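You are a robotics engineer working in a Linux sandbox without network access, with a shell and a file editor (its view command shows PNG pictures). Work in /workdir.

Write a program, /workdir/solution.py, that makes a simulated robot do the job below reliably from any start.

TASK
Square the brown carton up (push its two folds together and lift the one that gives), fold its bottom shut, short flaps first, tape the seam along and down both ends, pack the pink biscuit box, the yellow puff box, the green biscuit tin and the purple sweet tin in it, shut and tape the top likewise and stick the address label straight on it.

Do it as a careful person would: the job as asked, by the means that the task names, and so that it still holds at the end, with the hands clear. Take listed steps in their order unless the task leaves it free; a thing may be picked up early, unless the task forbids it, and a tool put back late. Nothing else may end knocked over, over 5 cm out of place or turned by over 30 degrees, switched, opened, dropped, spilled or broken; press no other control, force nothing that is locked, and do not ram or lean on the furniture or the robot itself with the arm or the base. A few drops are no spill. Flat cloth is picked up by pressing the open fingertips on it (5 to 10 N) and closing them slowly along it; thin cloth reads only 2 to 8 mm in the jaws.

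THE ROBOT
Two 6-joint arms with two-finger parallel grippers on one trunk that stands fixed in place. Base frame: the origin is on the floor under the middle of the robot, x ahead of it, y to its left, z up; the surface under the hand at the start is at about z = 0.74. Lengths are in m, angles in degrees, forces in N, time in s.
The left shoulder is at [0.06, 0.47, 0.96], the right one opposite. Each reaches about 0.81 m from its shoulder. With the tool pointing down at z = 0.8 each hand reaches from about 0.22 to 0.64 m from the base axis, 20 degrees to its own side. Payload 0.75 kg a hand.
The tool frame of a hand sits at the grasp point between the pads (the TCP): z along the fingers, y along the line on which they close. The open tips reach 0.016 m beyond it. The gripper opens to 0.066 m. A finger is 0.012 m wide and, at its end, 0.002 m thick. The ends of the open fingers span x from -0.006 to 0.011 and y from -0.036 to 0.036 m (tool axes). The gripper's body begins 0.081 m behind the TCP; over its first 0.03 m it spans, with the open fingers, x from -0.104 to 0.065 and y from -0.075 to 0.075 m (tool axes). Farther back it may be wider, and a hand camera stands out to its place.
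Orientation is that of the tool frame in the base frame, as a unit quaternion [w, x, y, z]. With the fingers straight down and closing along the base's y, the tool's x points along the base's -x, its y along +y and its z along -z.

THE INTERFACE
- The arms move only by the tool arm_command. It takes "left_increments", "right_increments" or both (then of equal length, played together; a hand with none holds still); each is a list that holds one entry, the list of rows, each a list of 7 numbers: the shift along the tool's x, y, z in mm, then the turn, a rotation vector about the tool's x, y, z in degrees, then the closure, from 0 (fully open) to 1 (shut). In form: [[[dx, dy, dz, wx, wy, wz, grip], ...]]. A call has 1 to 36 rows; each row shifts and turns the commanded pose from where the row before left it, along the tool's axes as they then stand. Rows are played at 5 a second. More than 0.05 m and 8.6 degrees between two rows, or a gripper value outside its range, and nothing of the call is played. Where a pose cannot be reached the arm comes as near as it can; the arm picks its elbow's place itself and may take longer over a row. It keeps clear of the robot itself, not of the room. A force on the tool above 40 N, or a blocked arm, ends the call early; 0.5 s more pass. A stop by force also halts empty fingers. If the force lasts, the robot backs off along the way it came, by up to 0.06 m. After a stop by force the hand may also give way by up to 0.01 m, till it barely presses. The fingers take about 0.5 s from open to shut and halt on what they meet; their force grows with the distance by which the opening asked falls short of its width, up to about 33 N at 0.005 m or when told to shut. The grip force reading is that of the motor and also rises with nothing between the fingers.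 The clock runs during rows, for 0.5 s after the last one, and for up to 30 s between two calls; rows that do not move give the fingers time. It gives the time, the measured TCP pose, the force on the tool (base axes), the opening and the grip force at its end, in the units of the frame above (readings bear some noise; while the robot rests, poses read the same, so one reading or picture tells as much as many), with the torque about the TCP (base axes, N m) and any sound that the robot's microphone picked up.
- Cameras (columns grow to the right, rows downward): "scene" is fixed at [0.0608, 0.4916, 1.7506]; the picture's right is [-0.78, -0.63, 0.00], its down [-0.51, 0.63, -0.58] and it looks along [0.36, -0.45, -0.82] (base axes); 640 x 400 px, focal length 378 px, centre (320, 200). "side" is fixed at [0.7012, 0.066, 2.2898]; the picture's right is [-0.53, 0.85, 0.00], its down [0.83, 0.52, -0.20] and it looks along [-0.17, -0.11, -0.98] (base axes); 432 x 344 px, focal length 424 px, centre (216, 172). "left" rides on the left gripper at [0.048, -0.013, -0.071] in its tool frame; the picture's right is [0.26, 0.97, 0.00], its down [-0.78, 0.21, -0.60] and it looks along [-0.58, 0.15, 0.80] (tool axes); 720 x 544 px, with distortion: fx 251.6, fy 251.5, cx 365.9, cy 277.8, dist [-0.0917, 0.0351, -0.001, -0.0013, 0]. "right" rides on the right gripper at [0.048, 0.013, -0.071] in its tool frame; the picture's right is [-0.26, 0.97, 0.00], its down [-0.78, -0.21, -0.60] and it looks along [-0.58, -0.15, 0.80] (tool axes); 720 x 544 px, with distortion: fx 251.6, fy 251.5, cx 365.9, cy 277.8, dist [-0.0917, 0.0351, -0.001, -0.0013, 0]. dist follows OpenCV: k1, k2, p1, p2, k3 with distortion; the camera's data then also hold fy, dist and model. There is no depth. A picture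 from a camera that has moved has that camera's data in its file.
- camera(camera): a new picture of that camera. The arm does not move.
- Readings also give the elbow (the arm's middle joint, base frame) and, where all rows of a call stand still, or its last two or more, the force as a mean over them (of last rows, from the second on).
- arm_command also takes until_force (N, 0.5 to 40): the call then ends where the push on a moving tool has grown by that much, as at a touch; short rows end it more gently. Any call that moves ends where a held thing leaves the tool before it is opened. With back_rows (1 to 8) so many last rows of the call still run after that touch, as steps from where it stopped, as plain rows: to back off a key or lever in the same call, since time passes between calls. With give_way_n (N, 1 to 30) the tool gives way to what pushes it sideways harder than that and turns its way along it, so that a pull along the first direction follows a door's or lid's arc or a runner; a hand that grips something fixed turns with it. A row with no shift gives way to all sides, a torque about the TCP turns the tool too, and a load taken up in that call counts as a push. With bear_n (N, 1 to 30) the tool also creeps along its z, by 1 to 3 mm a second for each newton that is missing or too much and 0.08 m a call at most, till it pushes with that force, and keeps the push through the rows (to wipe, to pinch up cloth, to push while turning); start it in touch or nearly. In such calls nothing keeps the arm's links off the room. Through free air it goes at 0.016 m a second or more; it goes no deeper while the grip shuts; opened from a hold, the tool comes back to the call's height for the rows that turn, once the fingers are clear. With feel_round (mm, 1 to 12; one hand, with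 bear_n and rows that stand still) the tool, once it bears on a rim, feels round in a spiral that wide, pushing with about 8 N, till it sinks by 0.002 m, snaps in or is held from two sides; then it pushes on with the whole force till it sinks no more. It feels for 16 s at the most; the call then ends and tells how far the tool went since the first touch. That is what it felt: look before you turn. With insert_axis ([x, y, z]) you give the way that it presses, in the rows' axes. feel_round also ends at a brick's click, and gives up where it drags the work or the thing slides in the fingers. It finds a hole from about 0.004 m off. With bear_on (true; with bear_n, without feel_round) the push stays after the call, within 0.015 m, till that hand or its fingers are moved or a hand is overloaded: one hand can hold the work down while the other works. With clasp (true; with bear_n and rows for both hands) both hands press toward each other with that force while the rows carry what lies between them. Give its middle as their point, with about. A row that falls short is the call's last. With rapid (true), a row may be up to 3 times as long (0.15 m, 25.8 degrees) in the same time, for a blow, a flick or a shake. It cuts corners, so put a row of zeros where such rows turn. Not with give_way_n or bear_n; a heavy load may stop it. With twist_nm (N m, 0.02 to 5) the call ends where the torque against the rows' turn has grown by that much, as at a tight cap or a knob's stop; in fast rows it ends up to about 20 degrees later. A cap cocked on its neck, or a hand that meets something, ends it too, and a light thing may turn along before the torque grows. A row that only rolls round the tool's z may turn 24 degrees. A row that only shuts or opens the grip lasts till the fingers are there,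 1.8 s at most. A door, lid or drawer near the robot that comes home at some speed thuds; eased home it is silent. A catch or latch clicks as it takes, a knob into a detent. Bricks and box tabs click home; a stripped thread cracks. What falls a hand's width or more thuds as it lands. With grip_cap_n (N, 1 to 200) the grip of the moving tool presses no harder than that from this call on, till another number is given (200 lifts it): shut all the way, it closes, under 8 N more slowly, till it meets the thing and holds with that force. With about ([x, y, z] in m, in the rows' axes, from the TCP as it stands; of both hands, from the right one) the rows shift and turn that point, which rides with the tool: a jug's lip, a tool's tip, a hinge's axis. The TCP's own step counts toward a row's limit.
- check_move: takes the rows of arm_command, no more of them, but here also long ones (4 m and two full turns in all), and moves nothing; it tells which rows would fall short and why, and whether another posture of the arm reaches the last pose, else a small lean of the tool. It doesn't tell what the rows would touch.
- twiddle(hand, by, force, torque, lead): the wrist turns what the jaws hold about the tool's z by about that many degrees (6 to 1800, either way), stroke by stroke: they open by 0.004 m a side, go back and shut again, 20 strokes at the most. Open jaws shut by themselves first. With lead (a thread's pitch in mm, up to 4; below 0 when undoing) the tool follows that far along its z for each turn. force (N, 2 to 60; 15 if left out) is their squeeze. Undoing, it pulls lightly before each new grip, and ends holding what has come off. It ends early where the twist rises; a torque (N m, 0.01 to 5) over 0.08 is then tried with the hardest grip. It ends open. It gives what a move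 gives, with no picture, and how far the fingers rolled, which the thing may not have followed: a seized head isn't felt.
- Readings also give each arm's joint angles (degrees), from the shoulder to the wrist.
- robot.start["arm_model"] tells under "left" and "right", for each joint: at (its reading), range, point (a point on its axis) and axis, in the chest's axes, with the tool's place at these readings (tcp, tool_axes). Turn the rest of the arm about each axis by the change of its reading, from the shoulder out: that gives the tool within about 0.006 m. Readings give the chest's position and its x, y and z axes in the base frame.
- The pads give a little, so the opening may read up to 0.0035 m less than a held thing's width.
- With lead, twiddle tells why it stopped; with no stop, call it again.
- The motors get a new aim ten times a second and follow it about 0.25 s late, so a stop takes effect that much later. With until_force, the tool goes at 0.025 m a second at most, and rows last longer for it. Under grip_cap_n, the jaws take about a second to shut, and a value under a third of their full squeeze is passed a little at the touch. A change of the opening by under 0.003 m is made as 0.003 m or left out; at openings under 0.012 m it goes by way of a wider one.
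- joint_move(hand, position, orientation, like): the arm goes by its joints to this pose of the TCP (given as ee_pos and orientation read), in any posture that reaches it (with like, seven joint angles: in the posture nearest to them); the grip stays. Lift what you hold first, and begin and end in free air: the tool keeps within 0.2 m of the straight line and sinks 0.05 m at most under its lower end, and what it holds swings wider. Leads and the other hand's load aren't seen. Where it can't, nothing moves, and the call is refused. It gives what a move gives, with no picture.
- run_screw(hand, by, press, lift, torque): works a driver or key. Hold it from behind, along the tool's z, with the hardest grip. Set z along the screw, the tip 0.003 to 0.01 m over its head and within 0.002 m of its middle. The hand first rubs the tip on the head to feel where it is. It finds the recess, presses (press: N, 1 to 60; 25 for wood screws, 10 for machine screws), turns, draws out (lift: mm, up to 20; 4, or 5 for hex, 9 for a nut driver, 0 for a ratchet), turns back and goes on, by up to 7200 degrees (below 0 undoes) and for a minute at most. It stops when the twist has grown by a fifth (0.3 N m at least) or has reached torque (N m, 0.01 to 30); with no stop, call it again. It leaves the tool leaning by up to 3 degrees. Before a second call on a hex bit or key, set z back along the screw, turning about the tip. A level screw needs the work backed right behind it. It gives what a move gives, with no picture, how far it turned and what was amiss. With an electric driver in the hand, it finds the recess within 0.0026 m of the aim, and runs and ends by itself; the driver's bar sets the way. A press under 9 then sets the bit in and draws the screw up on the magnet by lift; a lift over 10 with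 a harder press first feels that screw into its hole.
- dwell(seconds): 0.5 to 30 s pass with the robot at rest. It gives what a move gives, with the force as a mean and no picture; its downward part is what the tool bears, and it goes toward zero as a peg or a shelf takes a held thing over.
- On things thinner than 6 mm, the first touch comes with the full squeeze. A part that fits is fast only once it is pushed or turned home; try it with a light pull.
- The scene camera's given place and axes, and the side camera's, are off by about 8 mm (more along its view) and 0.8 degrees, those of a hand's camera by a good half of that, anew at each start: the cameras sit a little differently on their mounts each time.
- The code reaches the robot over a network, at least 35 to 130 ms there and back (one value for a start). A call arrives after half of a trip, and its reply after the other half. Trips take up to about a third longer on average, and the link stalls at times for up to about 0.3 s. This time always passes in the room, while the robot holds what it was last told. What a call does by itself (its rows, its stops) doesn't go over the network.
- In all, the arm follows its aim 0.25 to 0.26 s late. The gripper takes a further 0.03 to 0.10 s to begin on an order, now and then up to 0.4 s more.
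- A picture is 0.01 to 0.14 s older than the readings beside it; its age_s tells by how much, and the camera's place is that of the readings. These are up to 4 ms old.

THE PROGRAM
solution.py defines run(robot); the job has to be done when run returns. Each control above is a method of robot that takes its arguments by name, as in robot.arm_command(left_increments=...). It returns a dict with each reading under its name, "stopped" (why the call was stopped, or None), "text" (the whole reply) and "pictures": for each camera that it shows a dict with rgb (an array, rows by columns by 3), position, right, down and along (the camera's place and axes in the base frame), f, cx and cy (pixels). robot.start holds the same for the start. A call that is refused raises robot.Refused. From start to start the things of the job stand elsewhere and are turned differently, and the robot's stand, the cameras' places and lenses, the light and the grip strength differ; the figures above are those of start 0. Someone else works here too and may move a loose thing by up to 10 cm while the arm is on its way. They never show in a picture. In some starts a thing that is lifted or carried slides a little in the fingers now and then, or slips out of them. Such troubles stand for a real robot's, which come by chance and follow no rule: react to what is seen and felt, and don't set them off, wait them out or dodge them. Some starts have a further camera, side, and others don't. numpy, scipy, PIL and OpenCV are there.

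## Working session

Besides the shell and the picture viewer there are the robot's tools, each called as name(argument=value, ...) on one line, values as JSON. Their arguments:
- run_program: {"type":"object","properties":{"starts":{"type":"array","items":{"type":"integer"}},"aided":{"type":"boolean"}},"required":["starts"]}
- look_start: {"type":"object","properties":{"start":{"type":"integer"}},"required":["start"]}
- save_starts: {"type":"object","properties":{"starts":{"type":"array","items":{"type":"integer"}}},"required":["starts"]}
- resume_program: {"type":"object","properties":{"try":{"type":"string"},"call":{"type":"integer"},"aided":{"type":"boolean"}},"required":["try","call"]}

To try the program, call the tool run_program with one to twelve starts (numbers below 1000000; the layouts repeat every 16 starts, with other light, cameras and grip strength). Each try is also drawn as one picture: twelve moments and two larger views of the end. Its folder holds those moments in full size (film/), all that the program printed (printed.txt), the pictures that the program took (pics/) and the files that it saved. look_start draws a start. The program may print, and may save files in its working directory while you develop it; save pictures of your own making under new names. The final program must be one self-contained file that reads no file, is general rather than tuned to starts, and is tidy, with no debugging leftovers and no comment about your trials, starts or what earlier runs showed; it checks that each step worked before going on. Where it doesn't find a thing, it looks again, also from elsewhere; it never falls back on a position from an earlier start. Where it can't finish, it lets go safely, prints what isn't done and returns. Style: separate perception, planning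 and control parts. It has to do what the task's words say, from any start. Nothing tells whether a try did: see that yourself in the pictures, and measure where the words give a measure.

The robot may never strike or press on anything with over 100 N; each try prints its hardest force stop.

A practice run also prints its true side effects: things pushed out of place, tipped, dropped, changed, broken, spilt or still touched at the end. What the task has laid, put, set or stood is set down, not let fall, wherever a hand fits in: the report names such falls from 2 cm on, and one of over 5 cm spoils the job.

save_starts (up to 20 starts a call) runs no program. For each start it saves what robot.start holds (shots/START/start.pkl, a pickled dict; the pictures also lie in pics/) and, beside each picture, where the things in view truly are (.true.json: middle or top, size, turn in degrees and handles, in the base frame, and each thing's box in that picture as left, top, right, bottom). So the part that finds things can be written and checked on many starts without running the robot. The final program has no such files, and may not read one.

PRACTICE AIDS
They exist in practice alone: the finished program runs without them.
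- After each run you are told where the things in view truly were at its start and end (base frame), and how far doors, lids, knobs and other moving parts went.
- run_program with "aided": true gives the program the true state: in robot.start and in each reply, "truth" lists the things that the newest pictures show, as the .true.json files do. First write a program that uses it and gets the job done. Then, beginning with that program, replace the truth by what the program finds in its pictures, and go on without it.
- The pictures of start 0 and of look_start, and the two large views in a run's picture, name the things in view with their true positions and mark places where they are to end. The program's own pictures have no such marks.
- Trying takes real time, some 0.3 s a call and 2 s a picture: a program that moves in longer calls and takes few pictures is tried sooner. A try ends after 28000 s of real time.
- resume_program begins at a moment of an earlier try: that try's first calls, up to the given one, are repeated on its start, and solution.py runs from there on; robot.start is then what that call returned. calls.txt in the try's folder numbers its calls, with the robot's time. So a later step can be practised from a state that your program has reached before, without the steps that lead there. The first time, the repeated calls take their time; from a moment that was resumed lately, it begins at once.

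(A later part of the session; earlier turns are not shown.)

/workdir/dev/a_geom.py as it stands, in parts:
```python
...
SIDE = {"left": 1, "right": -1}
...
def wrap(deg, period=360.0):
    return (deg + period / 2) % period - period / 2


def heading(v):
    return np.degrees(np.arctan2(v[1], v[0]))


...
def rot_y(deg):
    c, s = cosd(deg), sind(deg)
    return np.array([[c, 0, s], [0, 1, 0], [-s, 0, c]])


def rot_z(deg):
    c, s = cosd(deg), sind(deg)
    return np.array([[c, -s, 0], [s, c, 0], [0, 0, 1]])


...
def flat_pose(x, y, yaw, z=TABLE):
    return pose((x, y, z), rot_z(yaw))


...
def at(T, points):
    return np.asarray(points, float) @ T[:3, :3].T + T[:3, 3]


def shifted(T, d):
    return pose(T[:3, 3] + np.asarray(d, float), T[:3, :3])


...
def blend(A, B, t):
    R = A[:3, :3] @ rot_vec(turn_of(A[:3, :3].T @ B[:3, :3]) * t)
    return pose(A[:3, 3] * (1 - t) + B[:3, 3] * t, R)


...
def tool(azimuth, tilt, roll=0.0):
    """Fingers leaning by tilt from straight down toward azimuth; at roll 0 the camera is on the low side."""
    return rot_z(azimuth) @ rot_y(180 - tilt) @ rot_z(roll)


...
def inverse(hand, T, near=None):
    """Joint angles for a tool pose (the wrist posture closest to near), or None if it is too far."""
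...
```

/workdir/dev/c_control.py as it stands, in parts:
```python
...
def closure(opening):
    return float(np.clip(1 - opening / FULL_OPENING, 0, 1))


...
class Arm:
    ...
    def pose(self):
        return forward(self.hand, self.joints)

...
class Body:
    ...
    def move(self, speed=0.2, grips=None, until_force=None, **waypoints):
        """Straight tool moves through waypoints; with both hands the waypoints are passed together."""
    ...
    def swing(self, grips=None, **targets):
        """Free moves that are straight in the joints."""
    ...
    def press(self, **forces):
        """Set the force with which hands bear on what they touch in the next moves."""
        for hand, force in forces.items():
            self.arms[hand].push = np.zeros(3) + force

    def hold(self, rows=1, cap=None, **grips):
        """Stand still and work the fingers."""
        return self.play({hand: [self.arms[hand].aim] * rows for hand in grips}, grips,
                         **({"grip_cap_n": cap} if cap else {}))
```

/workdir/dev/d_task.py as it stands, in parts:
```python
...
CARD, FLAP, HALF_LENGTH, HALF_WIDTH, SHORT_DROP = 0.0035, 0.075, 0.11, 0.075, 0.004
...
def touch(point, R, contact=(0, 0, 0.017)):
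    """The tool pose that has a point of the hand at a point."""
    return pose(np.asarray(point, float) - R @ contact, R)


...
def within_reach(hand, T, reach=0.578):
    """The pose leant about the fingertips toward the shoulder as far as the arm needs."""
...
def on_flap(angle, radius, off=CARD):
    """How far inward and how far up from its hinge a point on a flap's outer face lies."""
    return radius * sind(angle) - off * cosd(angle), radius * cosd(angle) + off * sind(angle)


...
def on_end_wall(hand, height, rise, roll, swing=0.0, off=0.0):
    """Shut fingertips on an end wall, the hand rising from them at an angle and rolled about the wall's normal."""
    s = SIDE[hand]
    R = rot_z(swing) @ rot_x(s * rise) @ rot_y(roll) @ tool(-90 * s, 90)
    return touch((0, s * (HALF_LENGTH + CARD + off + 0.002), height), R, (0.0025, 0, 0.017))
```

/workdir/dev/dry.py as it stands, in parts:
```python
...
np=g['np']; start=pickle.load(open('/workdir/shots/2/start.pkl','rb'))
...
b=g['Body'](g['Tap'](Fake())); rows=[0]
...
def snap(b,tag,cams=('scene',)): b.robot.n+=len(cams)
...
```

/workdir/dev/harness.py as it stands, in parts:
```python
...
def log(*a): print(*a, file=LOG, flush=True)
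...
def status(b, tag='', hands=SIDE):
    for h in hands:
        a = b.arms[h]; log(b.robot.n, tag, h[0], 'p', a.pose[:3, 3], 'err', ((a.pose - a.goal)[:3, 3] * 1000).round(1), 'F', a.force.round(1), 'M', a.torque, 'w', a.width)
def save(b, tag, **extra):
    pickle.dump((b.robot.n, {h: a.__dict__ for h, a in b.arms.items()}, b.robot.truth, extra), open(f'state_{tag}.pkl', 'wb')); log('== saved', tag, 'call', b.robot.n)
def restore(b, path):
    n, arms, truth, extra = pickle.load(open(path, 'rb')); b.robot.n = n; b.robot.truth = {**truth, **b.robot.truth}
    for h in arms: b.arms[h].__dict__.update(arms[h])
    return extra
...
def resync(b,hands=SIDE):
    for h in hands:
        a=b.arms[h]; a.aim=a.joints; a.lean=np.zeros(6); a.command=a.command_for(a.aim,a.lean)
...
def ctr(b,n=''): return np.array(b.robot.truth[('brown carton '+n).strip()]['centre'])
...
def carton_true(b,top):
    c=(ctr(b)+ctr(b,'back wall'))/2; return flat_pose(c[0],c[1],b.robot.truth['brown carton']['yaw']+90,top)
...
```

resume_program(try="054_start2", call=210, aided=true)

```text
start 2: the program ran to its end; ended at 321 s after 22 calls; force stops 0; side effects: none; picture: runs/060_start2/film.png
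truly, at the start (base frame, m): brown carton middle [0.45, 0.045, 0.742], turned -90.0 degrees; pink biscuit box middle [0.372, 0.39, 0.766], turned -90.0 degrees; brown carton inside top [0.407, 0.045, 0.818], turned -90.0 degrees; yellow puff box middle [0.468, 0.39, 0.766], turned -90.0 degrees; green biscuit tin middle [0.372, 0.282, 0.766], turned -90.0 degrees; purple sweet tin middle [0.468, 0.282, 0.766], turned -90.0 degrees; address label middle [0.654, -0.345, 0.815], turned -90.0 degrees; order board middle [0.42, 0.345, 0.744], turned -90.0 degrees; brown carton back bottom flap middle [0.363, -0.105, 0.751], turned to 0.0 degrees (shut 90.0, open 0.0); brown carton front bottom flap middle [0.363, 0.045, 0.742], turned to 0.0 degrees (shut 90.0, open 0.0); brown carton left bottom flap middle [0.367, 0.08, 0.748], turned to 0.0 degrees (shut 90.0, open 0.0); brown carton right bottom flap middle [0.367, -0.14, 0.744], turned to -0.0 degrees (shut 90.0, open 0.0); brown carton back wall middle [0.45, -0.105, 0.751], turned to 178.0 degrees (shut 90.0, open 0.0); brown carton left wall middle [0.45, 0.08, 0.748], turned to 2.0 degrees (shut 90.0, open 0.0); brown carton right wall middle [0.45, -0.14, 0.744], turned to 2.0 degrees (shut 90.0, open 0.0); brown carton back top flap middle [0.536, -0.105, 0.751], turned to 0.0 degrees (shut 90.0, open 0.0)
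truly, at the end (base frame, m): brown carton middle [0.493, -0.001, 0.79], turned -92.0 degrees; pink biscuit box middle [0.372, 0.39, 0.766], turned -90.0 degrees; yellow puff box middle [0.468, 0.39, 0.766], turned -90.0 degrees; green biscuit tin middle [0.372, 0.282, 0.766], turned -90.0 degrees; purple sweet tin middle [0.473, 0.284, 0.766], turned -90.0 degrees; address label middle [0.654, -0.345, 0.815], turned -90.0 degrees; brown carton right top flap middle [0.412, -0.111, 0.872], turned to 1.5 degrees (shut 90.0, open 0.0); brown carton left top flap middle [0.421, 0.11, 0.872], turned to 1.5 degrees (shut 90.0, open 0.0); brown carton left wall middle [0.421, 0.111, 0.79], turned to 87.6 degrees (shut 90.0, open 0.0); brown carton right wall middle [0.412, -0.112, 0.79], turned to 87.6 degrees (shut 90.0, open 0.0); brown carton back top flap middle [0.34, -0.001, 0.876], turned to 0.7 degrees (shut 90.0, open 0.0); brown carton front top flap middle [0.493, -0.001, 0.876], turned to 1.0 degrees (shut 90.0, open 0.0); brown carton left bottom flap middle [0.421, 0.073, 0.748], turned to 94.2 degrees (shut 90.0, open 0.0); brown carton back wall middle [0.34, -0.001, 0.79], turned to 92.4 degrees (shut 90.0, open 0.0); brown carton back bottom flap middle [0.378, -0.002, 0.742], turned to 90.4 degrees (shut 90.0, open 0.0); brown carton front bottom flap middle [0.455, 0.001, 0.742], turned to 90.4 degrees (shut 90.0, open 0.0)
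truly, parts that move: brown carton back bottom flap turns from 90 (shut) to 0 (open) degrees: 0 at the start, 0 to 90.5 on the way, 90.4 at the end; brown carton front bottom flap turns from 90 (shut) to 0 (open) degrees: 0 at the start, 0 to 90.5 on the way, 90.4 at the end; brown carton left bottom flap turns from 90 (shut) to 0 (open) degrees: 0 at the start, 0 to 97.2 on the way, 94.2 at the end; brown carton right bottom flap turns from 90 (shut) to 0 (open) degrees: -0 at the start, -0 to 96.5 on the way, 93.9 at the end; brown carton back wall turns from 90 (shut) to 0 (open) degrees: 178 at the start, 92.3 to 178 on the way, 92.4 at the end; brown carton left wall turns from 90 (shut) to 0 (open) degrees: 2 at the start, 2 to 87.7 on the way, 87.6 at the end; brown carton right wall turns from 90 (shut) to 0 (open) degrees: 2 at the start, 2 to 87.7 on the way, 87.6 at the end; brown carton back top flap turns from 90 (shut) to 0 (open) degrees: 0 at the start, 0 to 0.7 on the way, 0.7 at the end
```

```bash
/workdir/dev/last "s*scene.png" -c 4 -s 1.1 --crop 140,0,480,320 | cut -c1-140
```

```text
060_start2/
[[ 0.695 -0.719  0.     0.429]
 [ 0.719  0.695  0.    -0.032]
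 [ 0.     0.     1.     0.839]
 [ 0.     0.     0.     1.   ]]
214 touch carton [0.374, -0.086, 0.864] yaw -44.0 tilt 90 bbf=90 btf~0 bw=92 fbf=90 ftf~1 lbf=97 ltf=0 lw=88 rbf=96 rtf=-0 rw=88 
214  l p [0.343 0.063 0.847] err [-2.5  1.3 -2.4] F [-3.3  4.5  1.5] M [-0.09  0.03 -0.08] w 0.0013
214  r p [ 0.522 -0.128  0.847] err [ 3.9 -4.1 -2.1] F [ 9.4  2.  -3. ] M [-0.02  0.06  0.09] w 0.0017
220 carried carton [0.341, -0.001, 0.864] yaw -90.0 tilt 90 bbf=90 btf~0 bw=92 fbf=90 ftf~1 lbf=97 ltf=0 lw=88 rbf=96 rtf=-0 rw=88 
220  l p [0.416 0.126 0.847] err [-6.6 -2.3 -2.3] F [-4.5  9.2  2.1] M [ 0.08 -0.06 -0.03] w 0.0007
220  r p [ 0.426 -0.133  0.848] err [ 3.8 -4.4 -1.7] F [ 6.5 -5.5 -1.7] M [-0.05  0.07  0.07] w 0.001
222 up carton [0.345, -0.001, 0.899] yaw -87.0 tilt 91 bbf=90 btf~0 bw=92 fbf=90 ftf~1 lbf=96 ltf=0 lw=88 rbf=96 rtf=-0 rw=88 
222  l p [0.42  0.132 0.928] err [-2.3 -0.  -2. ] F [-0.9  5.9  1.2] M [ 0.14 -0.03 -0.01] w 0.0013
222  r p [ 0.423 -0.131  0.929] err [ 0.3  1.2 -1.3] F [ 1.8 -6.1  0.8] M [-0.14  0.02  0.08] w 0.002
224 half carton [0.386, -0.001, 1.003] yaw -90.0 tilt 178 bbf=90 btf~0 bw=92 fbf=90 ftf~1 lbf=96 ltf=0 lw=88 rbf=96 rtf=-0 rw=88 
224  l p [0.419 0.132 0.925] err [-1.2 -0.6 -2.9] F [ 2.5  6.2 -1.2] M [ 0.01 -0.06  0.01] w 0.0013
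224  r p [ 0.419 -0.132  0.926] err [-1.5  0.5 -1.9] F [ 2.3 -5.5 -1.5] M [0.09 0.   0.01] w 0.0017
226 over carton [0.492, -0.001, 0.963] yaw -92.0 tilt 91 bbf=90 btf~0 bw=92 fbf=90 ftf~1 lbf=95 ltf=0 lw=88 rbf=95 rtf=-0 rw=88 
226  l p [0.416 0.132 0.928] err [-1.6 -0.5 -2.3] F [ 3.7  5.8 -4.8] M [-0.01 -0.03 -0.05] w 0.0017
226  r p [ 0.416 -0.132  0.928] err [-1.3  0.6 -1.8] F [ 2.3 -6.  -3.8] M [ 0.06 -0.03 -0.03] w 0.0017
   ! 227 315.9 heard: thud
228 low carton [0.489, -0.001, 0.79] yaw -93.0 tilt 90 bbf~90 btf=1 bw=92 fbf=90 ftf=1 lbf=94 ltf=4 lw=88 rbf=94 rtf=3 rw=88 
228  l p [0.417 0.13  0.845] err [-0.5  0.9  0.6] F [-2.8  9.   3.8] M [-0.06  0.02 -0.02] w 0.001
228  r p [ 0.416 -0.13   0.844] err [-1.5 -0.5 -0.3] F [-3.2 -7.7  2.6] M [0.08 0.05 0.  ] w 0.0017
230 down carton [0.493, -0.001, 0.79] yaw -92.0 tilt 90 bbf~90 btf=1 bw=92 fbf=90 ftf=1 lbf=94 ltf=2 lw=88 rbf=94 rtf=2 rw=88 
230  l p [0.421 0.13  0.839] err [ 3.4  0.8 11.9] F [-9.  18.5 16.7] M [ 0.03 -0.05 -0.04] w 0.0023
230  r p [ 0.422 -0.13   0.839] err [ 4.1 -1.  12.1] F [-10.2 -19.1  20. ] M [ 0.09 -0.03 -0.08] w 0.0026
232 turned carton [0.493, -0.001, 0.79] yaw -92.0 tilt 90 bbf=90 btf=1 bw=92 fbf~90 ftf=1 lbf=94 ltf=2 lw=88 rbf=94 rtf=2 rw=88 
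== saved turned call 232
```

View /workdir/v/a.png

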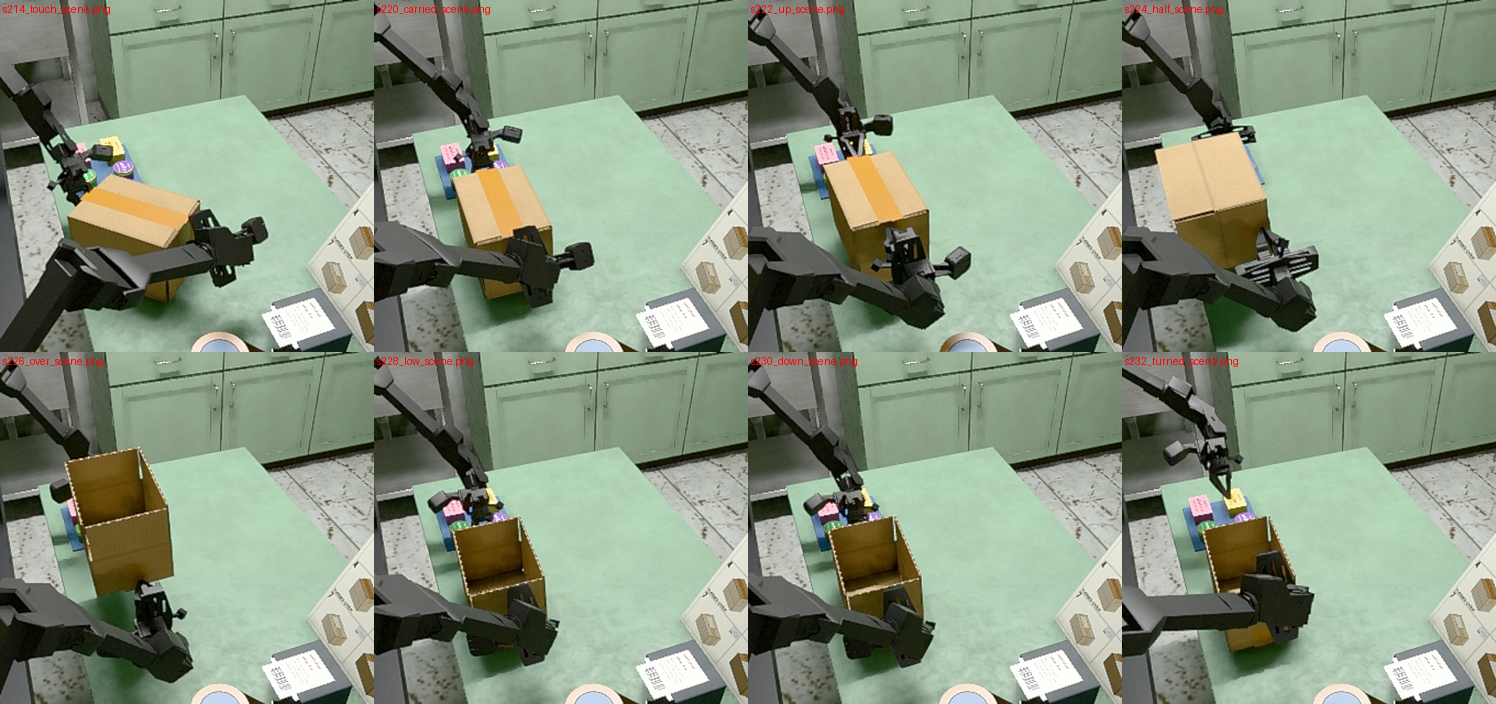

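```bash
cd /workdir/dev; cat > e6.py <<'E'
def experiment(b):
    restore(b,'../055_start2/state_carried.pkl'); L,R=b.arms['left'],b.arms['right']
    def clamp(C,f): b.press(**{h:C[:3,:3]@(0,-SIDE[h]*f,0) for h in SIDE})
    for g,f in ((closure(0.002),7),(closure(0.012),7),(1.0,10)):
        P=lambda h,z,rise,off:on_end_wall(h,z,rise,90,0,off)
        S=carton_true(b,0.865); S=S@pose(R=rot_z(-2.4))
        b.move(0.15,grips={h:g for h in SIDE},**{h:S@P(h,0,40,0.012) for h in SIDE})
        b.move(0.04,**{h:S@P(h,0,40,0) for h in SIDE}); clamp(S,f); b.hold(2,left=g,right=g); z=0
        for rise in (40,40,35,30,25,20,15,10,5,0,-5):
            z+=0.004
            b.move(0.03,**{h:S@P(h,z,rise,0) for h in SIDE}); r=b.robot.camera(camera='scene'); log(g,rise,'slip',round(z-(ctr(b)[2]-0.864),3),(at(L.pose,(0,0,0.017))-S[:3,3]),at(R.pose,(0,0,0.017))-S[:3,3],L.force,L.width)
        dz=ctr(b)[2]-0.864
        b.move(0.03,**{h:S@P(h,z-dz,0,0) for h in SIDE}); clamp(S,0); b.move(0.05,**{h:S@P(h,z-dz,0,0.012) for h in SIDE}); snap(b,'x')
E
./mk e6.py
```

```text
(no output)
```

resume_program(try="055_start2", call=222, aided=true)

```text
start 2: the program ran to its end; ended at 361 s after 84 calls; force stops 0; side effects: none; picture: runs/061_start2/film.png
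truly, at the start (base frame, m): brown carton middle [0.45, 0.045, 0.742], turned -90.0 degrees; pink biscuit box middle [0.372, 0.39, 0.766], turned -90.0 degrees; brown carton inside top [0.407, 0.045, 0.818], turned -90.0 degrees; yellow puff box middle [0.468, 0.39, 0.766], turned -90.0 degrees; green biscuit tin middle [0.372, 0.282, 0.766], turned -90.0 degrees; purple sweet tin middle [0.468, 0.282, 0.766], turned -90.0 degrees; address label middle [0.654, -0.345, 0.815], turned -90.0 degrees; order board middle [0.42, 0.345, 0.744], turned -90.0 degrees; brown carton back bottom flap middle [0.363, -0.105, 0.751], turned to 0.0 degrees (shut 90.0, open 0.0); brown carton front bottom flap middle [0.363, 0.045, 0.742], turned to 0.0 degrees (shut 90.0, open 0.0); brown carton left bottom flap middle [0.367, 0.08, 0.748], turned to 0.0 degrees (shut 90.0, open 0.0); brown carton right bottom flap middle [0.367, -0.14, 0.744], turned to -0.0 degrees (shut 90.0, open 0.0); brown carton back wall middle [0.45, -0.105, 0.751], turned to 178.0 degrees (shut 90.0, open 0.0); brown carton left wall middle [0.45, 0.08, 0.748], turned to 2.0 degrees (shut 90.0, open 0.0); brown carton right wall middle [0.45, -0.14, 0.744], turned to 2.0 degrees (shut 90.0, open 0.0); brown carton back top flap middle [0.536, -0.105, 0.751], turned to 0.0 degrees (shut 90.0, open 0.0)
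truly, at the end (base frame, m): brown carton middle [0.355, -0.015, 0.864], turned -86.0 degrees; pink biscuit box middle [0.372, 0.39, 0.766], turned -90.0 degrees; brown carton inside top [0.432, -0.01, 0.906], turned -86.0 degrees; green biscuit tin middle [0.372, 0.282, 0.766], turned -90.0 degrees; purple sweet tin middle [0.473, 0.284, 0.766], turned -90.0 degrees; address label middle [0.654, -0.345, 0.815], turned -90.0 degrees; brown carton left wall middle [0.424, 0.099, 0.864], turned to 87.6 degrees (shut 90.0, open 0.0); brown carton right wall middle [0.44, -0.124, 0.864], turned to 87.6 degrees (shut 90.0, open 0.0); brown carton right bottom flap middle [0.438, -0.086, 0.905], turned to 95.5 degrees (shut 90.0, open 0.0); brown carton left bottom flap middle [0.425, 0.061, 0.904], turned to 96.1 degrees (shut 90.0, open 0.0); brown carton left top flap middle [0.424, 0.099, 0.782], turned to -0.0 degrees (shut 90.0, open 0.0); brown carton right top flap middle [0.439, -0.124, 0.782], turned to -0.0 degrees (shut 90.0, open 0.0); brown carton back bottom flap middle [0.471, -0.013, 0.912], turned to 90.4 degrees (shut 90.0, open 0.0); brown carton front bottom flap middle [0.393, -0.012, 0.912], turned to 90.4 degrees (shut 90.0, open 0.0); brown carton back wall middle [0.509, -0.01, 0.864], turned to 92.4 degrees (shut 90.0, open 0.0); brown carton front top flap middle [0.356, -0.015, 0.778], turned to 1.6 degrees (shut 90.0, open 0.0)
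truly, parts that move: brown carton back bottom flap turns from 90 (shut) to 0 (open) degrees: 0 at the start, 0 to 90.5 on the way, 90.4 at the end; brown carton front bottom flap turns from 90 (shut) to 0 (open) degrees: 0 at the start, 0 to 90.5 on the way, 90.4 at the end; brown carton left bottom flap turns from 90 (shut) to 0 (open) degrees: 0 at the start, 0 to 97.2 on the way, 96.1 at the end; brown carton right bottom flap turns from 90 (shut) to 0 (open) degrees: -0 at the start, -0 to 96.5 on the way, 95.5 at the end; brown carton back wall turns from 90 (shut) to 0 (open) degrees: 178 at the start, 92.4 to 178 on the way, 92.4 at the end; brown carton left wall turns from 90 (shut) to 0 (open) degrees: 2 at the start, 2 to 87.7 on the way, 87.6 at the end; brown carton right wall turns from 90 (shut) to 0 (open) degrees: 2 at the start, 2 to 87.6 on the way, 87.6 at the end; brown carton back top flap turns from 90 (shut) to 0 (open) degrees: 0 at the start, 0 to 0 on the way, 0 at the end
```

```bash
/workdir/dev/last | cut -c1-140
```

```text
061_start2/
0.9696969696969697 40 slip 0.004 [-0.001  0.117 -0.001] [ 0.004 -0.117 -0.002] [ 1.   7.  -3.9] 0.002
0.9696969696969697 40 slip 0.004 [-0.002  0.117  0.002] [ 0.002 -0.116  0.002] [ 0.3  6.9 -3.8] 0.002
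0.9696969696969697 35 slip -0.0 [-0.002  0.116  0.01 ] [ 0.005 -0.117  0.011] [-0.1  8.1  1.9] 0.002
0.9696969696969697 30 slip 0.001 [-0.002  0.116  0.014] [ 0.004 -0.116  0.015] [1.  8.4 0.4] 0.002
0.9696969696969697 25 slip 0.001 [-0.     0.116  0.018] [ 0.005 -0.116  0.019] [0.  7.8 0.6] 0.002
0.9696969696969697 20 slip 0.024 [-0.001  0.115  0.023] [ 0.005 -0.116  0.024] [0.5 9.3 1.9] 0.0023
0.9696969696969697 15 slip 0.027 [-0.002  0.116  0.026] [ 0.005 -0.116  0.027] [-1.4  8.6  1.6] 0.0023
0.9696969696969697 10 slip 0.026 [-0.001  0.116  0.031] [ 0.005 -0.115  0.032] [0.5 8.7 0.9] 0.0023
0.9696969696969697 5 slip 0.026 [-0.002  0.115  0.033] [ 0.004 -0.115  0.035] [-0.7  8.9  1.5] 0.0026
0.9696969696969697 0 slip 0.027 [-0.003  0.115  0.038] [ 0.003 -0.115  0.038] [-4.4  9.6  2.2] 0.0026
0.9696969696969697 -5 slip 0.026 [-0.002  0.115  0.042] [ 0.003 -0.115  0.043] [-3.6  8.   2.1] 0.0026
250 x carton [0.357, -0.014, 0.864] yaw -86.0 tilt 90 bbf=90 btf~0 bw=92 fbf=90 ftf=1 lbf=97 ltf=0 lw=88 rbf=96 rtf=-0 rw=88 
0.8181818181818181 40 slip 0.002 [ 0.001  0.12  -0.002] [ 0.007 -0.12   0.001] [-0.8  8.2 -4.6] 0.0109
0.8181818181818181 40 slip 0.003 [0.001 0.12  0.002] [ 0.008 -0.12   0.005] [ 2.3  8.2 -4.6] 0.0106
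0.8181818181818181 35 slip 0.001 [0.    0.119 0.009] [ 0.008 -0.119  0.011] [1.3 9.5 1.2] 0.0109
0.8181818181818181 30 slip 0.001 [0.001 0.118 0.013] [ 0.008 -0.119  0.014] [ 0.1 10.3  2.3] 0.0109
0.8181818181818181 25 slip -0.0 [0.    0.118 0.018] [ 0.007 -0.118  0.019] [ 0.3 10.4  1.9] 0.0109
0.8181818181818181 20 slip 0.024 [-0.001  0.117  0.023] [ 0.008 -0.117  0.024] [-0.1  8.4  2.7] 0.0112
0.8181818181818181 15 slip 0.026 [-0.001  0.117  0.027] [ 0.007 -0.117  0.028] [0.6 9.2 1.3] 0.0112
0.8181818181818181 10 slip 0.026 [-0.001  0.116  0.03 ] [ 0.006 -0.116  0.032] [0.7 8.1 0.7] 0.0116
0.8181818181818181 5 slip 0.026 [-0.003  0.116  0.033] [ 0.006 -0.115  0.036] [-1.9  8.8  1.3] 0.0116
0.8181818181818181 0 slip 0.026 [-0.003  0.115  0.038] [ 0.005 -0.115  0.039] [-2.8  8.9  3.2] 0.0116
0.8181818181818181 -5 slip 0.027 [-0.002  0.115  0.042] [ 0.005 -0.116  0.043] [-4.8  9.4  2.1] 0.0116
278 x carton [0.356, -0.014, 0.864] yaw -86.0 tilt 90 bbf=90 btf~0 bw=92 fbf=90 ftf=1 lbf=96 ltf=-0 lw=88 rbf=96 rtf=-0 rw=88 
1.0 40 slip 0.004 [-0.002  0.115 -0.002] [ 0.004 -0.116 -0.001] [ 0.6 10.3 -3.9] 0.0
1.0 40 slip 0.004 [-0.003  0.115  0.001] [ 0.004 -0.116  0.003] [ 0.4  9.4 -4.2] 0.0
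1.0 35 slip 0.001 [-0.002  0.115  0.008] [ 0.005 -0.116  0.011] [-0.2 11.3  1.2] 0.0
1.0 30 slip 0.016 [-0.002  0.115  0.013] [ 0.005 -0.116  0.015] [-1.1 11.3  2.3] 0.0
1.0 25 slip 0.02 [-0.001  0.115  0.018] [ 0.005 -0.115  0.02 ] [-0.3 12.   2.4] 0.0
1.0 20 slip 0.024 [-0.001  0.115  0.023] [ 0.005 -0.115  0.023] [-0.1 11.4  2.3] 0.0
1.0 15 slip 0.026 [-0.003  0.114  0.026] [ 0.005 -0.116  0.028] [ 0.4 11.3  1. ] 0.0
1.0 10 slip 0.026 [-0.002  0.114  0.029] [ 0.004 -0.116  0.03 ] [-0.8 12.6  0.8] 0.0
1.0 5 slip 0.026 [-0.003  0.115  0.034] [ 0.005 -0.115  0.035] [-2.1 11.2  1.6] 0.0
1.0 0 slip 0.027 [-0.003  0.114  0.038] [ 0.004 -0.115  0.037] [-3.6 13.1  1.7] 0.0
1.0 -5 slip 0.026 [-0.003  0.115  0.042] [ 0.004 -0.115  0.043] [-3.1 10.9  1.5] 0.0
306 x carton [0.355, -0.015, 0.864] yaw -86.0 tilt 90 bbf=90 btf~0 bw=92 fbf=90 ftf=2 lbf=96 ltf=-0 lw=88 rbf=96 rtf=-0 rw=88 
```

```bash
cd /workdir/dev; cat > e6.py <<'E'
def experiment(b):
    restore(b,'../055_start2/state_carried.pkl'); L,R=b.arms['left'],b.arms['right']
    def clamp(C,f): b.press(**{h:C[:3,:3]@(0,-SIDE[h]*f,0) for h in SIDE})
    for g,f,roll,sw in ((closure(0.002),6,90,0),(closure(0.002),10,90,0),(closure(0.002),7,90,7),(closure(0.002),7,90,-7),(closure(0.002),7,270,0)):
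        P=lambda h,z,rise,off:on_end_wall(h,z,rise,roll,sw*SIDE[h],off)
        S=carton_true(b,0.865); S=S@pose(R=rot_z(-2.4))
        b.move(0.2,grips={h:g for h in SIDE},**{h:[S@on_end_wall(h,0.03,0,r,0,0.02) for r in (120,180,240)][:3*(roll==270)]+[S@P(h,0,4,0.012)] for h in SIDE})
        b.move(0.04,**{h:S@P(h,0,4,0) for h in SIDE}); clamp(S,f); b.hold(2,left=g,right=g); z=0.012; out=[]
        for rise in (4,8,11,14,16,18,20):
            b.move(0.03,**{h:S@P(h,z,rise,0) for h in SIDE}); r=b.robot.camera(camera='scene'); out.append((rise,round(1000*(z-(ctr(b)[2]-0.864)))))
            if ctr(b)[2]<0.866: break
        log(f,roll,sw,out)
        dz=ctr(b)[2]-0.864
        b.move(0.03,**{h:S@P(h,z-dz,rise,0) for h in SIDE}); clamp(S,0); b.move(0.05,**{h:S@P(h,z-dz,rise,0.012) for h in SIDE}); snap(b,'x')
E
./mk e6.py
```

```text
(no output)
```

resume_program(try="055_start2", call=222, aided=true)

```text
start 2: the program ran to its end; ended at 368 s after 92 calls; force stops 0; side effects: none; picture: runs/062_start2/film.png
truly, at the start (base frame, m): brown carton middle [0.45, 0.045, 0.742], turned -90.0 degrees; pink biscuit box middle [0.372, 0.39, 0.766], turned -90.0 degrees; brown carton inside top [0.407, 0.045, 0.818], turned -90.0 degrees; yellow puff box middle [0.468, 0.39, 0.766], turned -90.0 degrees; green biscuit tin middle [0.372, 0.282, 0.766], turned -90.0 degrees; purple sweet tin middle [0.468, 0.282, 0.766], turned -90.0 degrees; address label middle [0.654, -0.345, 0.815], turned -90.0 degrees; order board middle [0.42, 0.345, 0.744], turned -90.0 degrees; brown carton back bottom flap middle [0.363, -0.105, 0.751], turned to 0.0 degrees (shut 90.0, open 0.0); brown carton front bottom flap middle [0.363, 0.045, 0.742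], turned to 0.0 degrees (shut 90.0, open 0.0); brown carton left bottom flap middle [0.367, 0.08, 0.748], turned to 0.0 degrees (shut 90.0, open 0.0); brown carton right bottom flap middle [0.367, -0.14, 0.744], turned to -0.0 degrees (shut 90.0, open 0.0); brown carton back wall middle [0.45, -0.105, 0.751], turned to 178.0 degrees (shut 90.0, open 0.0); brown carton left wall middle [0.45, 0.08, 0.748], turned to 2.0 degrees (shut 90.0, open 0.0); brown carton right wall middle [0.45, -0.14, 0.744], turned to 2.0 degrees (shut 90.0, open 0.0); brown carton back top flap middle [0.536, -0.105, 0.751], turned to 0.0 degrees (shut 90.0, open 0.0)
truly, at the end (base frame, m): brown carton middle [0.349, -0.017, 0.864], turned -87.0 degrees; pink biscuit box middle [0.372, 0.39, 0.766], turned -90.0 degrees; brown carton inside top [0.426, -0.013, 0.906], turned -87.0 degrees; yellow puff box middle [0.468, 0.39, 0.766], turned -90.0 degrees; green biscuit tin middle [0.372, 0.282, 0.766], turned -90.0 degrees; purple sweet tin middle [0.473, 0.284, 0.766], turned -90.0 degrees; address label middle [0.654, -0.345, 0.815], turned -90.0 degrees; brown carton left wall middle [0.42, 0.096, 0.864], turned to 87.6 degrees (shut 90.0, open 0.0); brown carton right wall middle [0.433, -0.127, 0.864], turned to 87.6 degrees (shut 90.0, open 0.0); brown carton left bottom flap middle [0.421, 0.058, 0.904], turned to 96.4 degrees (shut 90.0, open 0.0); brown carton right bottom flap middle [0.432, -0.089, 0.905], turned to 95.6 degrees (shut 90.0, open 0.0); brown carton left top flap middle [0.42, 0.096, 0.782], turned to -0.0 degrees (shut 90.0, open 0.0); brown carton right top flap middle [0.433, -0.127, 0.782], turned to -0.0 degrees (shut 90.0, open 0.0); brown carton front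 bottom flap middle [0.388, -0.015, 0.912], turned to 90.4 degrees (shut 90.0, open 0.0); brown carton back bottom flap middle [0.465, -0.017, 0.912], turned to 90.4 degrees (shut 90.0, open 0.0); brown carton back wall middle [0.503, -0.014, 0.864], turned to 92.4 degrees (shut 90.0, open 0.0)
truly, parts that move: brown carton back bottom flap turns from 90 (shut) to 0 (open) degrees: 0 at the start, 0 to 90.5 on the way, 90.4 at the end; brown carton front bottom flap turns from 90 (shut) to 0 (open) degrees: 0 at the start, 0 to 90.5 on the way, 90.4 at the end; brown carton left bottom flap turns from 90 (shut) to 0 (open) degrees: 0 at the start, 0 to 97.2 on the way, 96.4 at the end; brown carton right bottom flap turns from 90 (shut) to 0 (open) degrees: -0 at the start, -0 to 96.5 on the way, 95.6 at the end; brown carton back wall turns from 90 (shut) to 0 (open) degrees: 178 at the start, 92.4 to 178 on the way, 92.4 at the end; brown carton left wall turns from 90 (shut) to 0 (open) degrees: 2 at the start, 2 to 87.7 on the way, 87.6 at the end; brown carton right wall turns from 90 (shut) to 0 (open) degrees: 2 at the start, 2 to 87.6 on the way, 87.6 at the end; brown carton back top flap turns from 90 (shut) to 0 (open) degrees: 0 at the start, 0 to 0 on the way, 0 at the end
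```

```bash
/workdir/dev/last | cut -c1-140
```

```text
062_start2/
6 90 0 [(4, 2), (8, 2), (11, 2), (14, 2), (16, 3), (18, 12)]
240 x carton [0.352, -0.015, 0.864] yaw -86.0 tilt 90 bbf=90 btf~0 bw=92 fbf=90 ftf=1 lbf=97 ltf=0 lw=88 rbf=96 rtf=-0 rw=88 
10 90 0 [(4, 3), (8, 2), (11, 3), (14, 3), (16, 3), (18, 12)]
258 x carton [0.353, -0.016, 0.864] yaw -86.0 tilt 90 bbf=90 btf~0 bw=92 fbf=90 ftf=1 lbf=97 ltf=0 lw=88 rbf=96 rtf=-0 rw=88 
7 90 7 [(4, 2), (8, 1), (11, 1), (14, 1), (16, 1), (18, 12)]
276 x carton [0.348, -0.015, 0.864] yaw -87.0 tilt 90 bbf=90 btf~0 bw=92 fbf=90 ftf~1 lbf=96 ltf=0 lw=88 rbf=96 rtf=-0 rw=88 
7 90 -7 [(4, 3), (8, 3), (11, 4), (14, 5), (16, 6), (18, 5), (20, 11)]
296 x carton [0.351, -0.016, 0.864] yaw -87.0 tilt 90 bbf=90 btf~0 bw=92 fbf=90 ftf=0 lbf=96 ltf=-0 lw=88 rbf=96 rtf=-0 rw=88 
7 270 0 [(4, 3), (8, 3), (11, 3), (14, 3), (16, 4), (18, 12)]
314 x carton [0.349, -0.017, 0.864] yaw -87.0 tilt 90 bbf=90 btf~0 bw=92 fbf=90 ftf~0 lbf=96 ltf=-0 lw=88 rbf=96 rtf=-0 rw=88 
```

```bash
cd /workdir/dev; cat >> d_task.py <<'E'


def inside_long_flap(hand, angle, radius=0.055):
    """Shut fingertips on the inner face of a long flap that leans outward by an angle; the right hand has the far one."""
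    s = SIDE[hand]
    inward, up = on_flap(-angle, radius, -0.003)
    return touch((-s * (HALF_WIDTH - inward), 0.002 * s, up), rot_y(-10 * (hand == "right")) @ tool(-90 * s, 35, 0))
E
cat > e6.py <<'E'
def experiment(b):
    restore(b,'../054_start2/state_taped.pkl'); L,R=b.arms['left'],b.arms['right']
    S=carton_true(b,0.86); yaw=heading(S[:3,0]); log(S)
    for h in SIDE: b.arms[h].push_point=np.array((0,0,0.017))
    def clamp(C,f): b.press(**{h:C[:3,:3]@(0,-SIDE[h]*f,0) for h in SIDE})
    def hands(C,off=0): return {h:C@on_end_wall(h,0,40,90,-0.7*heading(C[:3,0]),off) for h in SIDE}
    b.swing(grips={h:closure(0.002) for h in SIDE},**{h:inverse(h,within_reach(h,shifted(hands(S,0.025)[h],(0,0,0.10))),b.arms[h].aim) for h in SIDE})
    b.move(0.1,**{h:within_reach(h,T) for h,T in hands(S,0.02).items()}); b.move(0.04,**{h:within_reach(h,T,0.585) for h,T in hands(S,0.0).items()})
    S2=flat_pose(0.38,-0.02,0,0.86)
    for t in (0,0.25,0.5,0.75,1):
        C=blend(S,S2,t); clamp(C,6); b.move(0.08,**{h:within_reach(h,T,0.585) for h,T in hands(C).items()})
    clamp(S2,0); b.move(0.05,**hands(S2,0.015)); snap(b,'carried'); status(b); S=carton_true(b,0)
    def way(steps,off=0): return {h:[S@on_end_wall(h,z,rise,roll,0,off) for z,rise,roll in steps] for h in SIDE}
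    b.move(0.1,**way([(0.835,9,90)],0.012)); b.move(0.04,**way([(0.835,9,90)])); clamp(S,7); b.hold(2,left=L.grip,right=R.grip); snap(b,'clamp'); status(b)
    b.move(0.08,**way([(0.93,3,90)])); snap(b,'up'); status(b)
    b.move(0.1,**way([(0.93,3,r) for r in (120,150,180)])); snap(b,'half'); status(b)
    b.move(0.1,**way([(0.93,3,r) for r in (210,240,270)])); snap(b,'over'); status(b)
    b.move(0.08,**way([(0.835,9,270)])); b.move(0.03,**way([(0.823,9,270)])); snap(b,'down'); status(b)
    clamp(S,0); b.move(0.05,**way([(0.823,9,270)],0.02)); b.move(0.15,**way([(0.88,25,270),(0.96,45,270)],0.04)); b.resync(*SIDE); snap(b,'turned'); save(b,'turned')
    S=carton_true(b,0.8415); S=flat_pose(S[0,3],S[1,3],wrap(heading(S[:3,0]),180),0.8415)
    b.swing(**{h:inverse(h,S@shifted(inside_long_flap(h,-20),(0,0,0.06)),b.arms[h].aim) for h in SIDE})
    b.move(0.1,**{h:S@inside_long_flap(h,-15) for h in SIDE}); last=-15
    for a,f in ((20,(3,1)),(50,(2,2)),(80,(0,3))):
        b.press(**{h:S[:3,:3]@(-SIDE[h]*f[0],0,-f[1]) for h in SIDE})
        b.move(0.05,**{h:[S@inside_long_flap(h,t) for t in np.linspace(last,a,4)] for h in SIDE}); last=a; status(b,f'a{a}'); snap(b,f'a{a}')
    b.press(left=0,right=0)
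    b.move(0.1,**{h:[S@inside_long_flap(h,50),S@inside_long_flap(h,20),S@shifted(inside_long_flap(h,20),(0,0.05*SIDE[h],0.1))] for h in SIDE}); snap(b,'splayed'); save(b,'splayed',S=S)
E
./mk e6.py; python3 dry.py
```

```text
Traceback (most recent call last):
  File "/workdir/dev/dry.py", line 21, in <module>
    g['experiment'](b); print('dry ok, calls',b.robot.n,'seconds',rows[0]*0.2)
    ~~~~~~~~~~~~~~~^^^
  File "solution.py", line 611, in experiment
    b.move(0.1,**way([(0.835,9,90)],0.012)); b.move(0.04,**way([(0.835,9,90)])); clamp(S,7); b.hold(2,left=L.grip,right=R.grip); snap(b,'clamp'); status(b)
    ~~~~~~^^^^^^^^^^^^^^^^^^^^^^^^^^^^^^^^^
  File "solution.py", line 394, in move
    paths = {hand: self.arms[hand].joints_along(p) for hand, p in poses.items()}
                   ~~~~~~~~~~~~~~~~~~~~~~~~~~~~^^^
  File "solution.py", line 267, in joints_along
    raise Trouble(f"the {self.hand} hand cannot reach {np.round(T[:3, 3], 3)}")
sol.Trouble: the right hand cannot reach [ 0.518 -0.134  0.841]
```

resume_program(try="054_start2", call=210, aided=true)

```text
start 2: the program ran to its end; ended at 322 s after 24 calls; force stops 0; side effects: none; picture: runs/063_start2/film.png
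truly, at the start (base frame, m): brown carton middle [0.45, 0.045, 0.742], turned -90.0 degrees; pink biscuit box middle [0.372, 0.39, 0.766], turned -90.0 degrees; brown carton inside top [0.407, 0.045, 0.818], turned -90.0 degrees; yellow puff box middle [0.468, 0.39, 0.766], turned -90.0 degrees; green biscuit tin middle [0.372, 0.282, 0.766], turned -90.0 degrees; purple sweet tin middle [0.468, 0.282, 0.766], turned -90.0 degrees; address label middle [0.654, -0.345, 0.815], turned -90.0 degrees; order board middle [0.42, 0.345, 0.744], turned -90.0 degrees; brown carton back bottom flap middle [0.363, -0.105, 0.751], turned to 0.0 degrees (shut 90.0, open 0.0); brown carton front bottom flap middle [0.363, 0.045, 0.742], turned to 0.0 degrees (shut 90.0, open 0.0); brown carton left bottom flap middle [0.367, 0.08, 0.748], turned to 0.0 degrees (shut 90.0, open 0.0); brown carton right bottom flap middle [0.367, -0.14, 0.744], turned to -0.0 degrees (shut 90.0, open 0.0); brown carton back wall middle [0.45, -0.105, 0.751], turned to 178.0 degrees (shut 90.0, open 0.0); brown carton left wall middle [0.45, 0.08, 0.748], turned to 2.0 degrees (shut 90.0, open 0.0); brown carton right wall middle [0.45, -0.14, 0.744], turned to 2.0 degrees (shut 90.0, open 0.0); brown carton back top flap middle [0.536, -0.105, 0.751], turned to 0.0 degrees (shut 90.0, open 0.0)
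truly, at the end (base frame, m): brown carton middle [0.448, -0.023, 0.79], turned -93.0 degrees; pink biscuit box middle [0.372, 0.39, 0.766], turned -90.0 degrees; yellow puff box middle [0.468, 0.39, 0.766], turned -90.0 degrees; green biscuit tin middle [0.372, 0.282, 0.766], turned -90.0 degrees; purple sweet tin middle [0.473, 0.284, 0.766], turned -90.0 degrees; address label middle [0.654, -0.345, 0.815], turned -90.0 degrees; brown carton left wall middle [0.377, 0.089, 0.79], turned to 87.7 degrees (shut 90.0, open 0.0); brown carton right wall middle [0.366, -0.134, 0.79], turned to 87.7 degrees (shut 90.0, open 0.0); brown carton left top flap middle [0.377, 0.089, 0.872], turned to 0.0 degrees (shut 90.0, open 0.0); brown carton right top flap middle [0.366, -0.134, 0.872], turned to -0.1 degrees (shut 90.0, open 0.0); brown carton right bottom flap middle [0.367, -0.096, 0.749], turned to 94.6 degrees (shut 90.0, open 0.0); brown carton left bottom flap middle [0.376, 0.051, 0.749], turned to 94.6 degrees (shut 90.0, open 0.0); brown carton front top flap middle [0.448, -0.023, 0.876], turned to 1.0 degrees (shut 90.0, open 0.0); brown carton front bottom flap middle [0.41, -0.021, 0.742], turned to 90.4 degrees (shut 90.0, open 0.0); brown carton back bottom flap middle [0.333, -0.023, 0.742], turned to 90.4 degrees (shut 90.0, open 0.0); brown carton back top flap middle [0.295, -0.021, 0.876], turned to 0.3 degrees (shut 90.0, open 0.0)
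truly, parts that move: brown carton back bottom flap turns from 90 (shut) to 0 (open) degrees: 0 at the start, 0 to 90.5 on the way, 90.4 at the end; brown carton front bottom flap turns from 90 (shut) to 0 (open) degrees: 0 at the start, 0 to 90.5 on the way, 90.4 at the end; brown carton left bottom flap turns from 90 (shut) to 0 (open) degrees: 0 at the start, 0 to 97.2 on the way, 94.6 at the end; brown carton right bottom flap turns from 90 (shut) to 0 (open) degrees: -0 at the start, -0 to 96.5 on the way, 94.6 at the end; brown carton back wall turns from 90 (shut) to 0 (open) degrees: 178 at the start, 92.3 to 178 on the way, 92.3 at the end; brown carton left wall turns from 90 (shut) to 0 (open) degrees: 2 at the start, 2 to 87.7 on the way, 87.7 at the end; brown carton right wall turns from 90 (shut) to 0 (open) degrees: 2 at the start, 2 to 87.7 on the way, 87.7 at the end; brown carton back top flap turns from 90 (shut) to 0 (open) degrees: 0 at the start, 0 to 0.3 on the way, 0.3 at the end
EXC
```

```bash
/workdir/dev/last "s*scene.png" -c 4 -s 1.1 --crop 120,0,460,320 | cut -c1-140
```

```text
063_start2/
[[ 0.695 -0.719  0.     0.429]
 [ 0.719  0.695  0.    -0.032]
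 [ 0.     0.     1.     0.86 ]
 [ 0.     0.     0.     1.   ]]
220 carried carton [0.3, -0.018, 0.864] yaw -91.0 tilt 90 bbf=90 btf~0 bw=92 fbf=90 ftf~1 lbf=97 ltf=0 lw=88 rbf=96 rtf=-0 rw=88 
220  l p [0.381 0.124 0.869] err [-1.3  1.  -2. ] F [ 4.5 -2.1 -2.6] M [ 0.07 -0.03  0.02] w 0.0017
220  r p [ 0.383 -0.162  0.87 ] err [ 0.4  1.2 -0.5] F [ 3.5  3.1 -3. ] M [-0.08  0.   -0.14] w 0.0017
224 clamp carton [0.3, -0.019, 0.864] yaw -91.0 tilt 90 bbf=90 btf~0 bw=92 fbf=90 ftf~1 lbf=97 ltf=0 lw=88 rbf=96 rtf=-0 rw=88 
224  l p [0.381 0.11  0.836] err [-1.2 -0.4 -1.3] F [-2.7  8.6  3.9] M [ 0.12  0.02 -0.08] w 0.0013
224  r p [ 0.376 -0.154  0.837] err [-0.9  0.2 -1. ] F [-3.6 -9.4  3.6] M [-0.04  0.   -0.08] w 0.002
226 up carton [0.299, -0.021, 0.958] yaw -90.0 tilt 90 bbf=90 btf~0 bw=92 fbf=90 ftf~1 lbf=97 ltf=0 lw=88 rbf=96 rtf=-0 rw=88 
226  l p [0.379 0.108 0.929] err [-2.9 -1.9 -2. ] F [ 3.3  5.4 -4.5] M [ 0.12  0.01 -0.01] w 0.0013
226  r p [ 0.377 -0.155  0.929] err [ 0.1 -0.6 -1.9] F [ 3.8 -5.3 -4.6] M [-0.02 -0.02 -0.07] w 0.0017
228 half carton [0.406, -0.021, 1.008] yaw -90.0 tilt 179 bbf=90 btf~0 bw=92 fbf=90 ftf~1 lbf=96 ltf=0 lw=88 rbf=96 rtf=-0 rw=88 
228  l p [0.377 0.109 0.929] err [-1.8 -1.3  0.6] F [ 2.8  5.6 -0.8] M [-0.08 -0.04 -0.11] w 0.0013
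228  r p [ 0.375 -0.155  0.928] err [-0.1 -0.1  0.1] F [ 0.3 -6.5 -0.7] M [0.16 0.02 0.03] w 0.0017
230 over carton [0.451, -0.021, 0.899] yaw -91.0 tilt 89 bbf=90 btf=0 bw=92 fbf=90 ftf~1 lbf=95 ltf=0 lw=88 rbf=95 rtf=-0 rw=88 
230  l p [0.375 0.111 0.928] err [-2.1  0.3 -2.8] F [ 1.3  5.8 -4.1] M [0.02 0.   0.04] w 0.0013
230  r p [ 0.37  -0.153  0.93 ] err [-2.   1.4 -0.8] F [ 3.4 -5.2 -3.8] M [0.08 0.01 0.1 ] w 0.0017
233 down carton [0.45, -0.021, 0.793] yaw -92.0 tilt 89 bbf=90 btf=0 bw=92 fbf=90 ftf~1 lbf=95 ltf=0 lw=88 rbf=95 rtf=-0 rw=88 
233  l p [0.375 0.111 0.824] err [-1.7  0.8 -1.4] F [-3.2  8.8  2.5] M [0.14 0.04 0.01] w 0.0013
233  r p [ 0.368 -0.152  0.824] err [-4.5  1.7 -1.9] F [-2.6 -8.3  2.8] M [-0.1   0.    0.02] w 0.0017
Traceback (most recent call last):
  File "solution.py", line 563, in run
    try: experiment(b)
         ~~~~~~~~~~^^^
  File "solution.py", line 616, in experiment
    clamp(S,0); b.move(0.05,**way([(0.823,9,270)],0.02)); b.move(0.15,**way([(0.88,25,270),(0.96,45,270)],0.04)); b.resync(*SIDE); snap(b,'t
                                                          ~~~~~~^^^^^^^^^^^^^^^^^^^^^^^^^^^^^^^^^^^^^^^^^^^^^^^^
  File "solution.py", line 394, in move
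    paths = {hand: self.arms[hand].joints_along(p) for hand, p in poses.items()}
                   ~~~~~~~~~~~~~~~~~~~~~~~~~~~~^^^
  File "solution.py", line 267, in joints_along
    raise Trouble(f"the {self.hand} hand cannot reach {np.round(T[:3, 3], 3)}")
<run_path>.Trouble: the left hand cannot reach [0.377 0.146 0.972]
```

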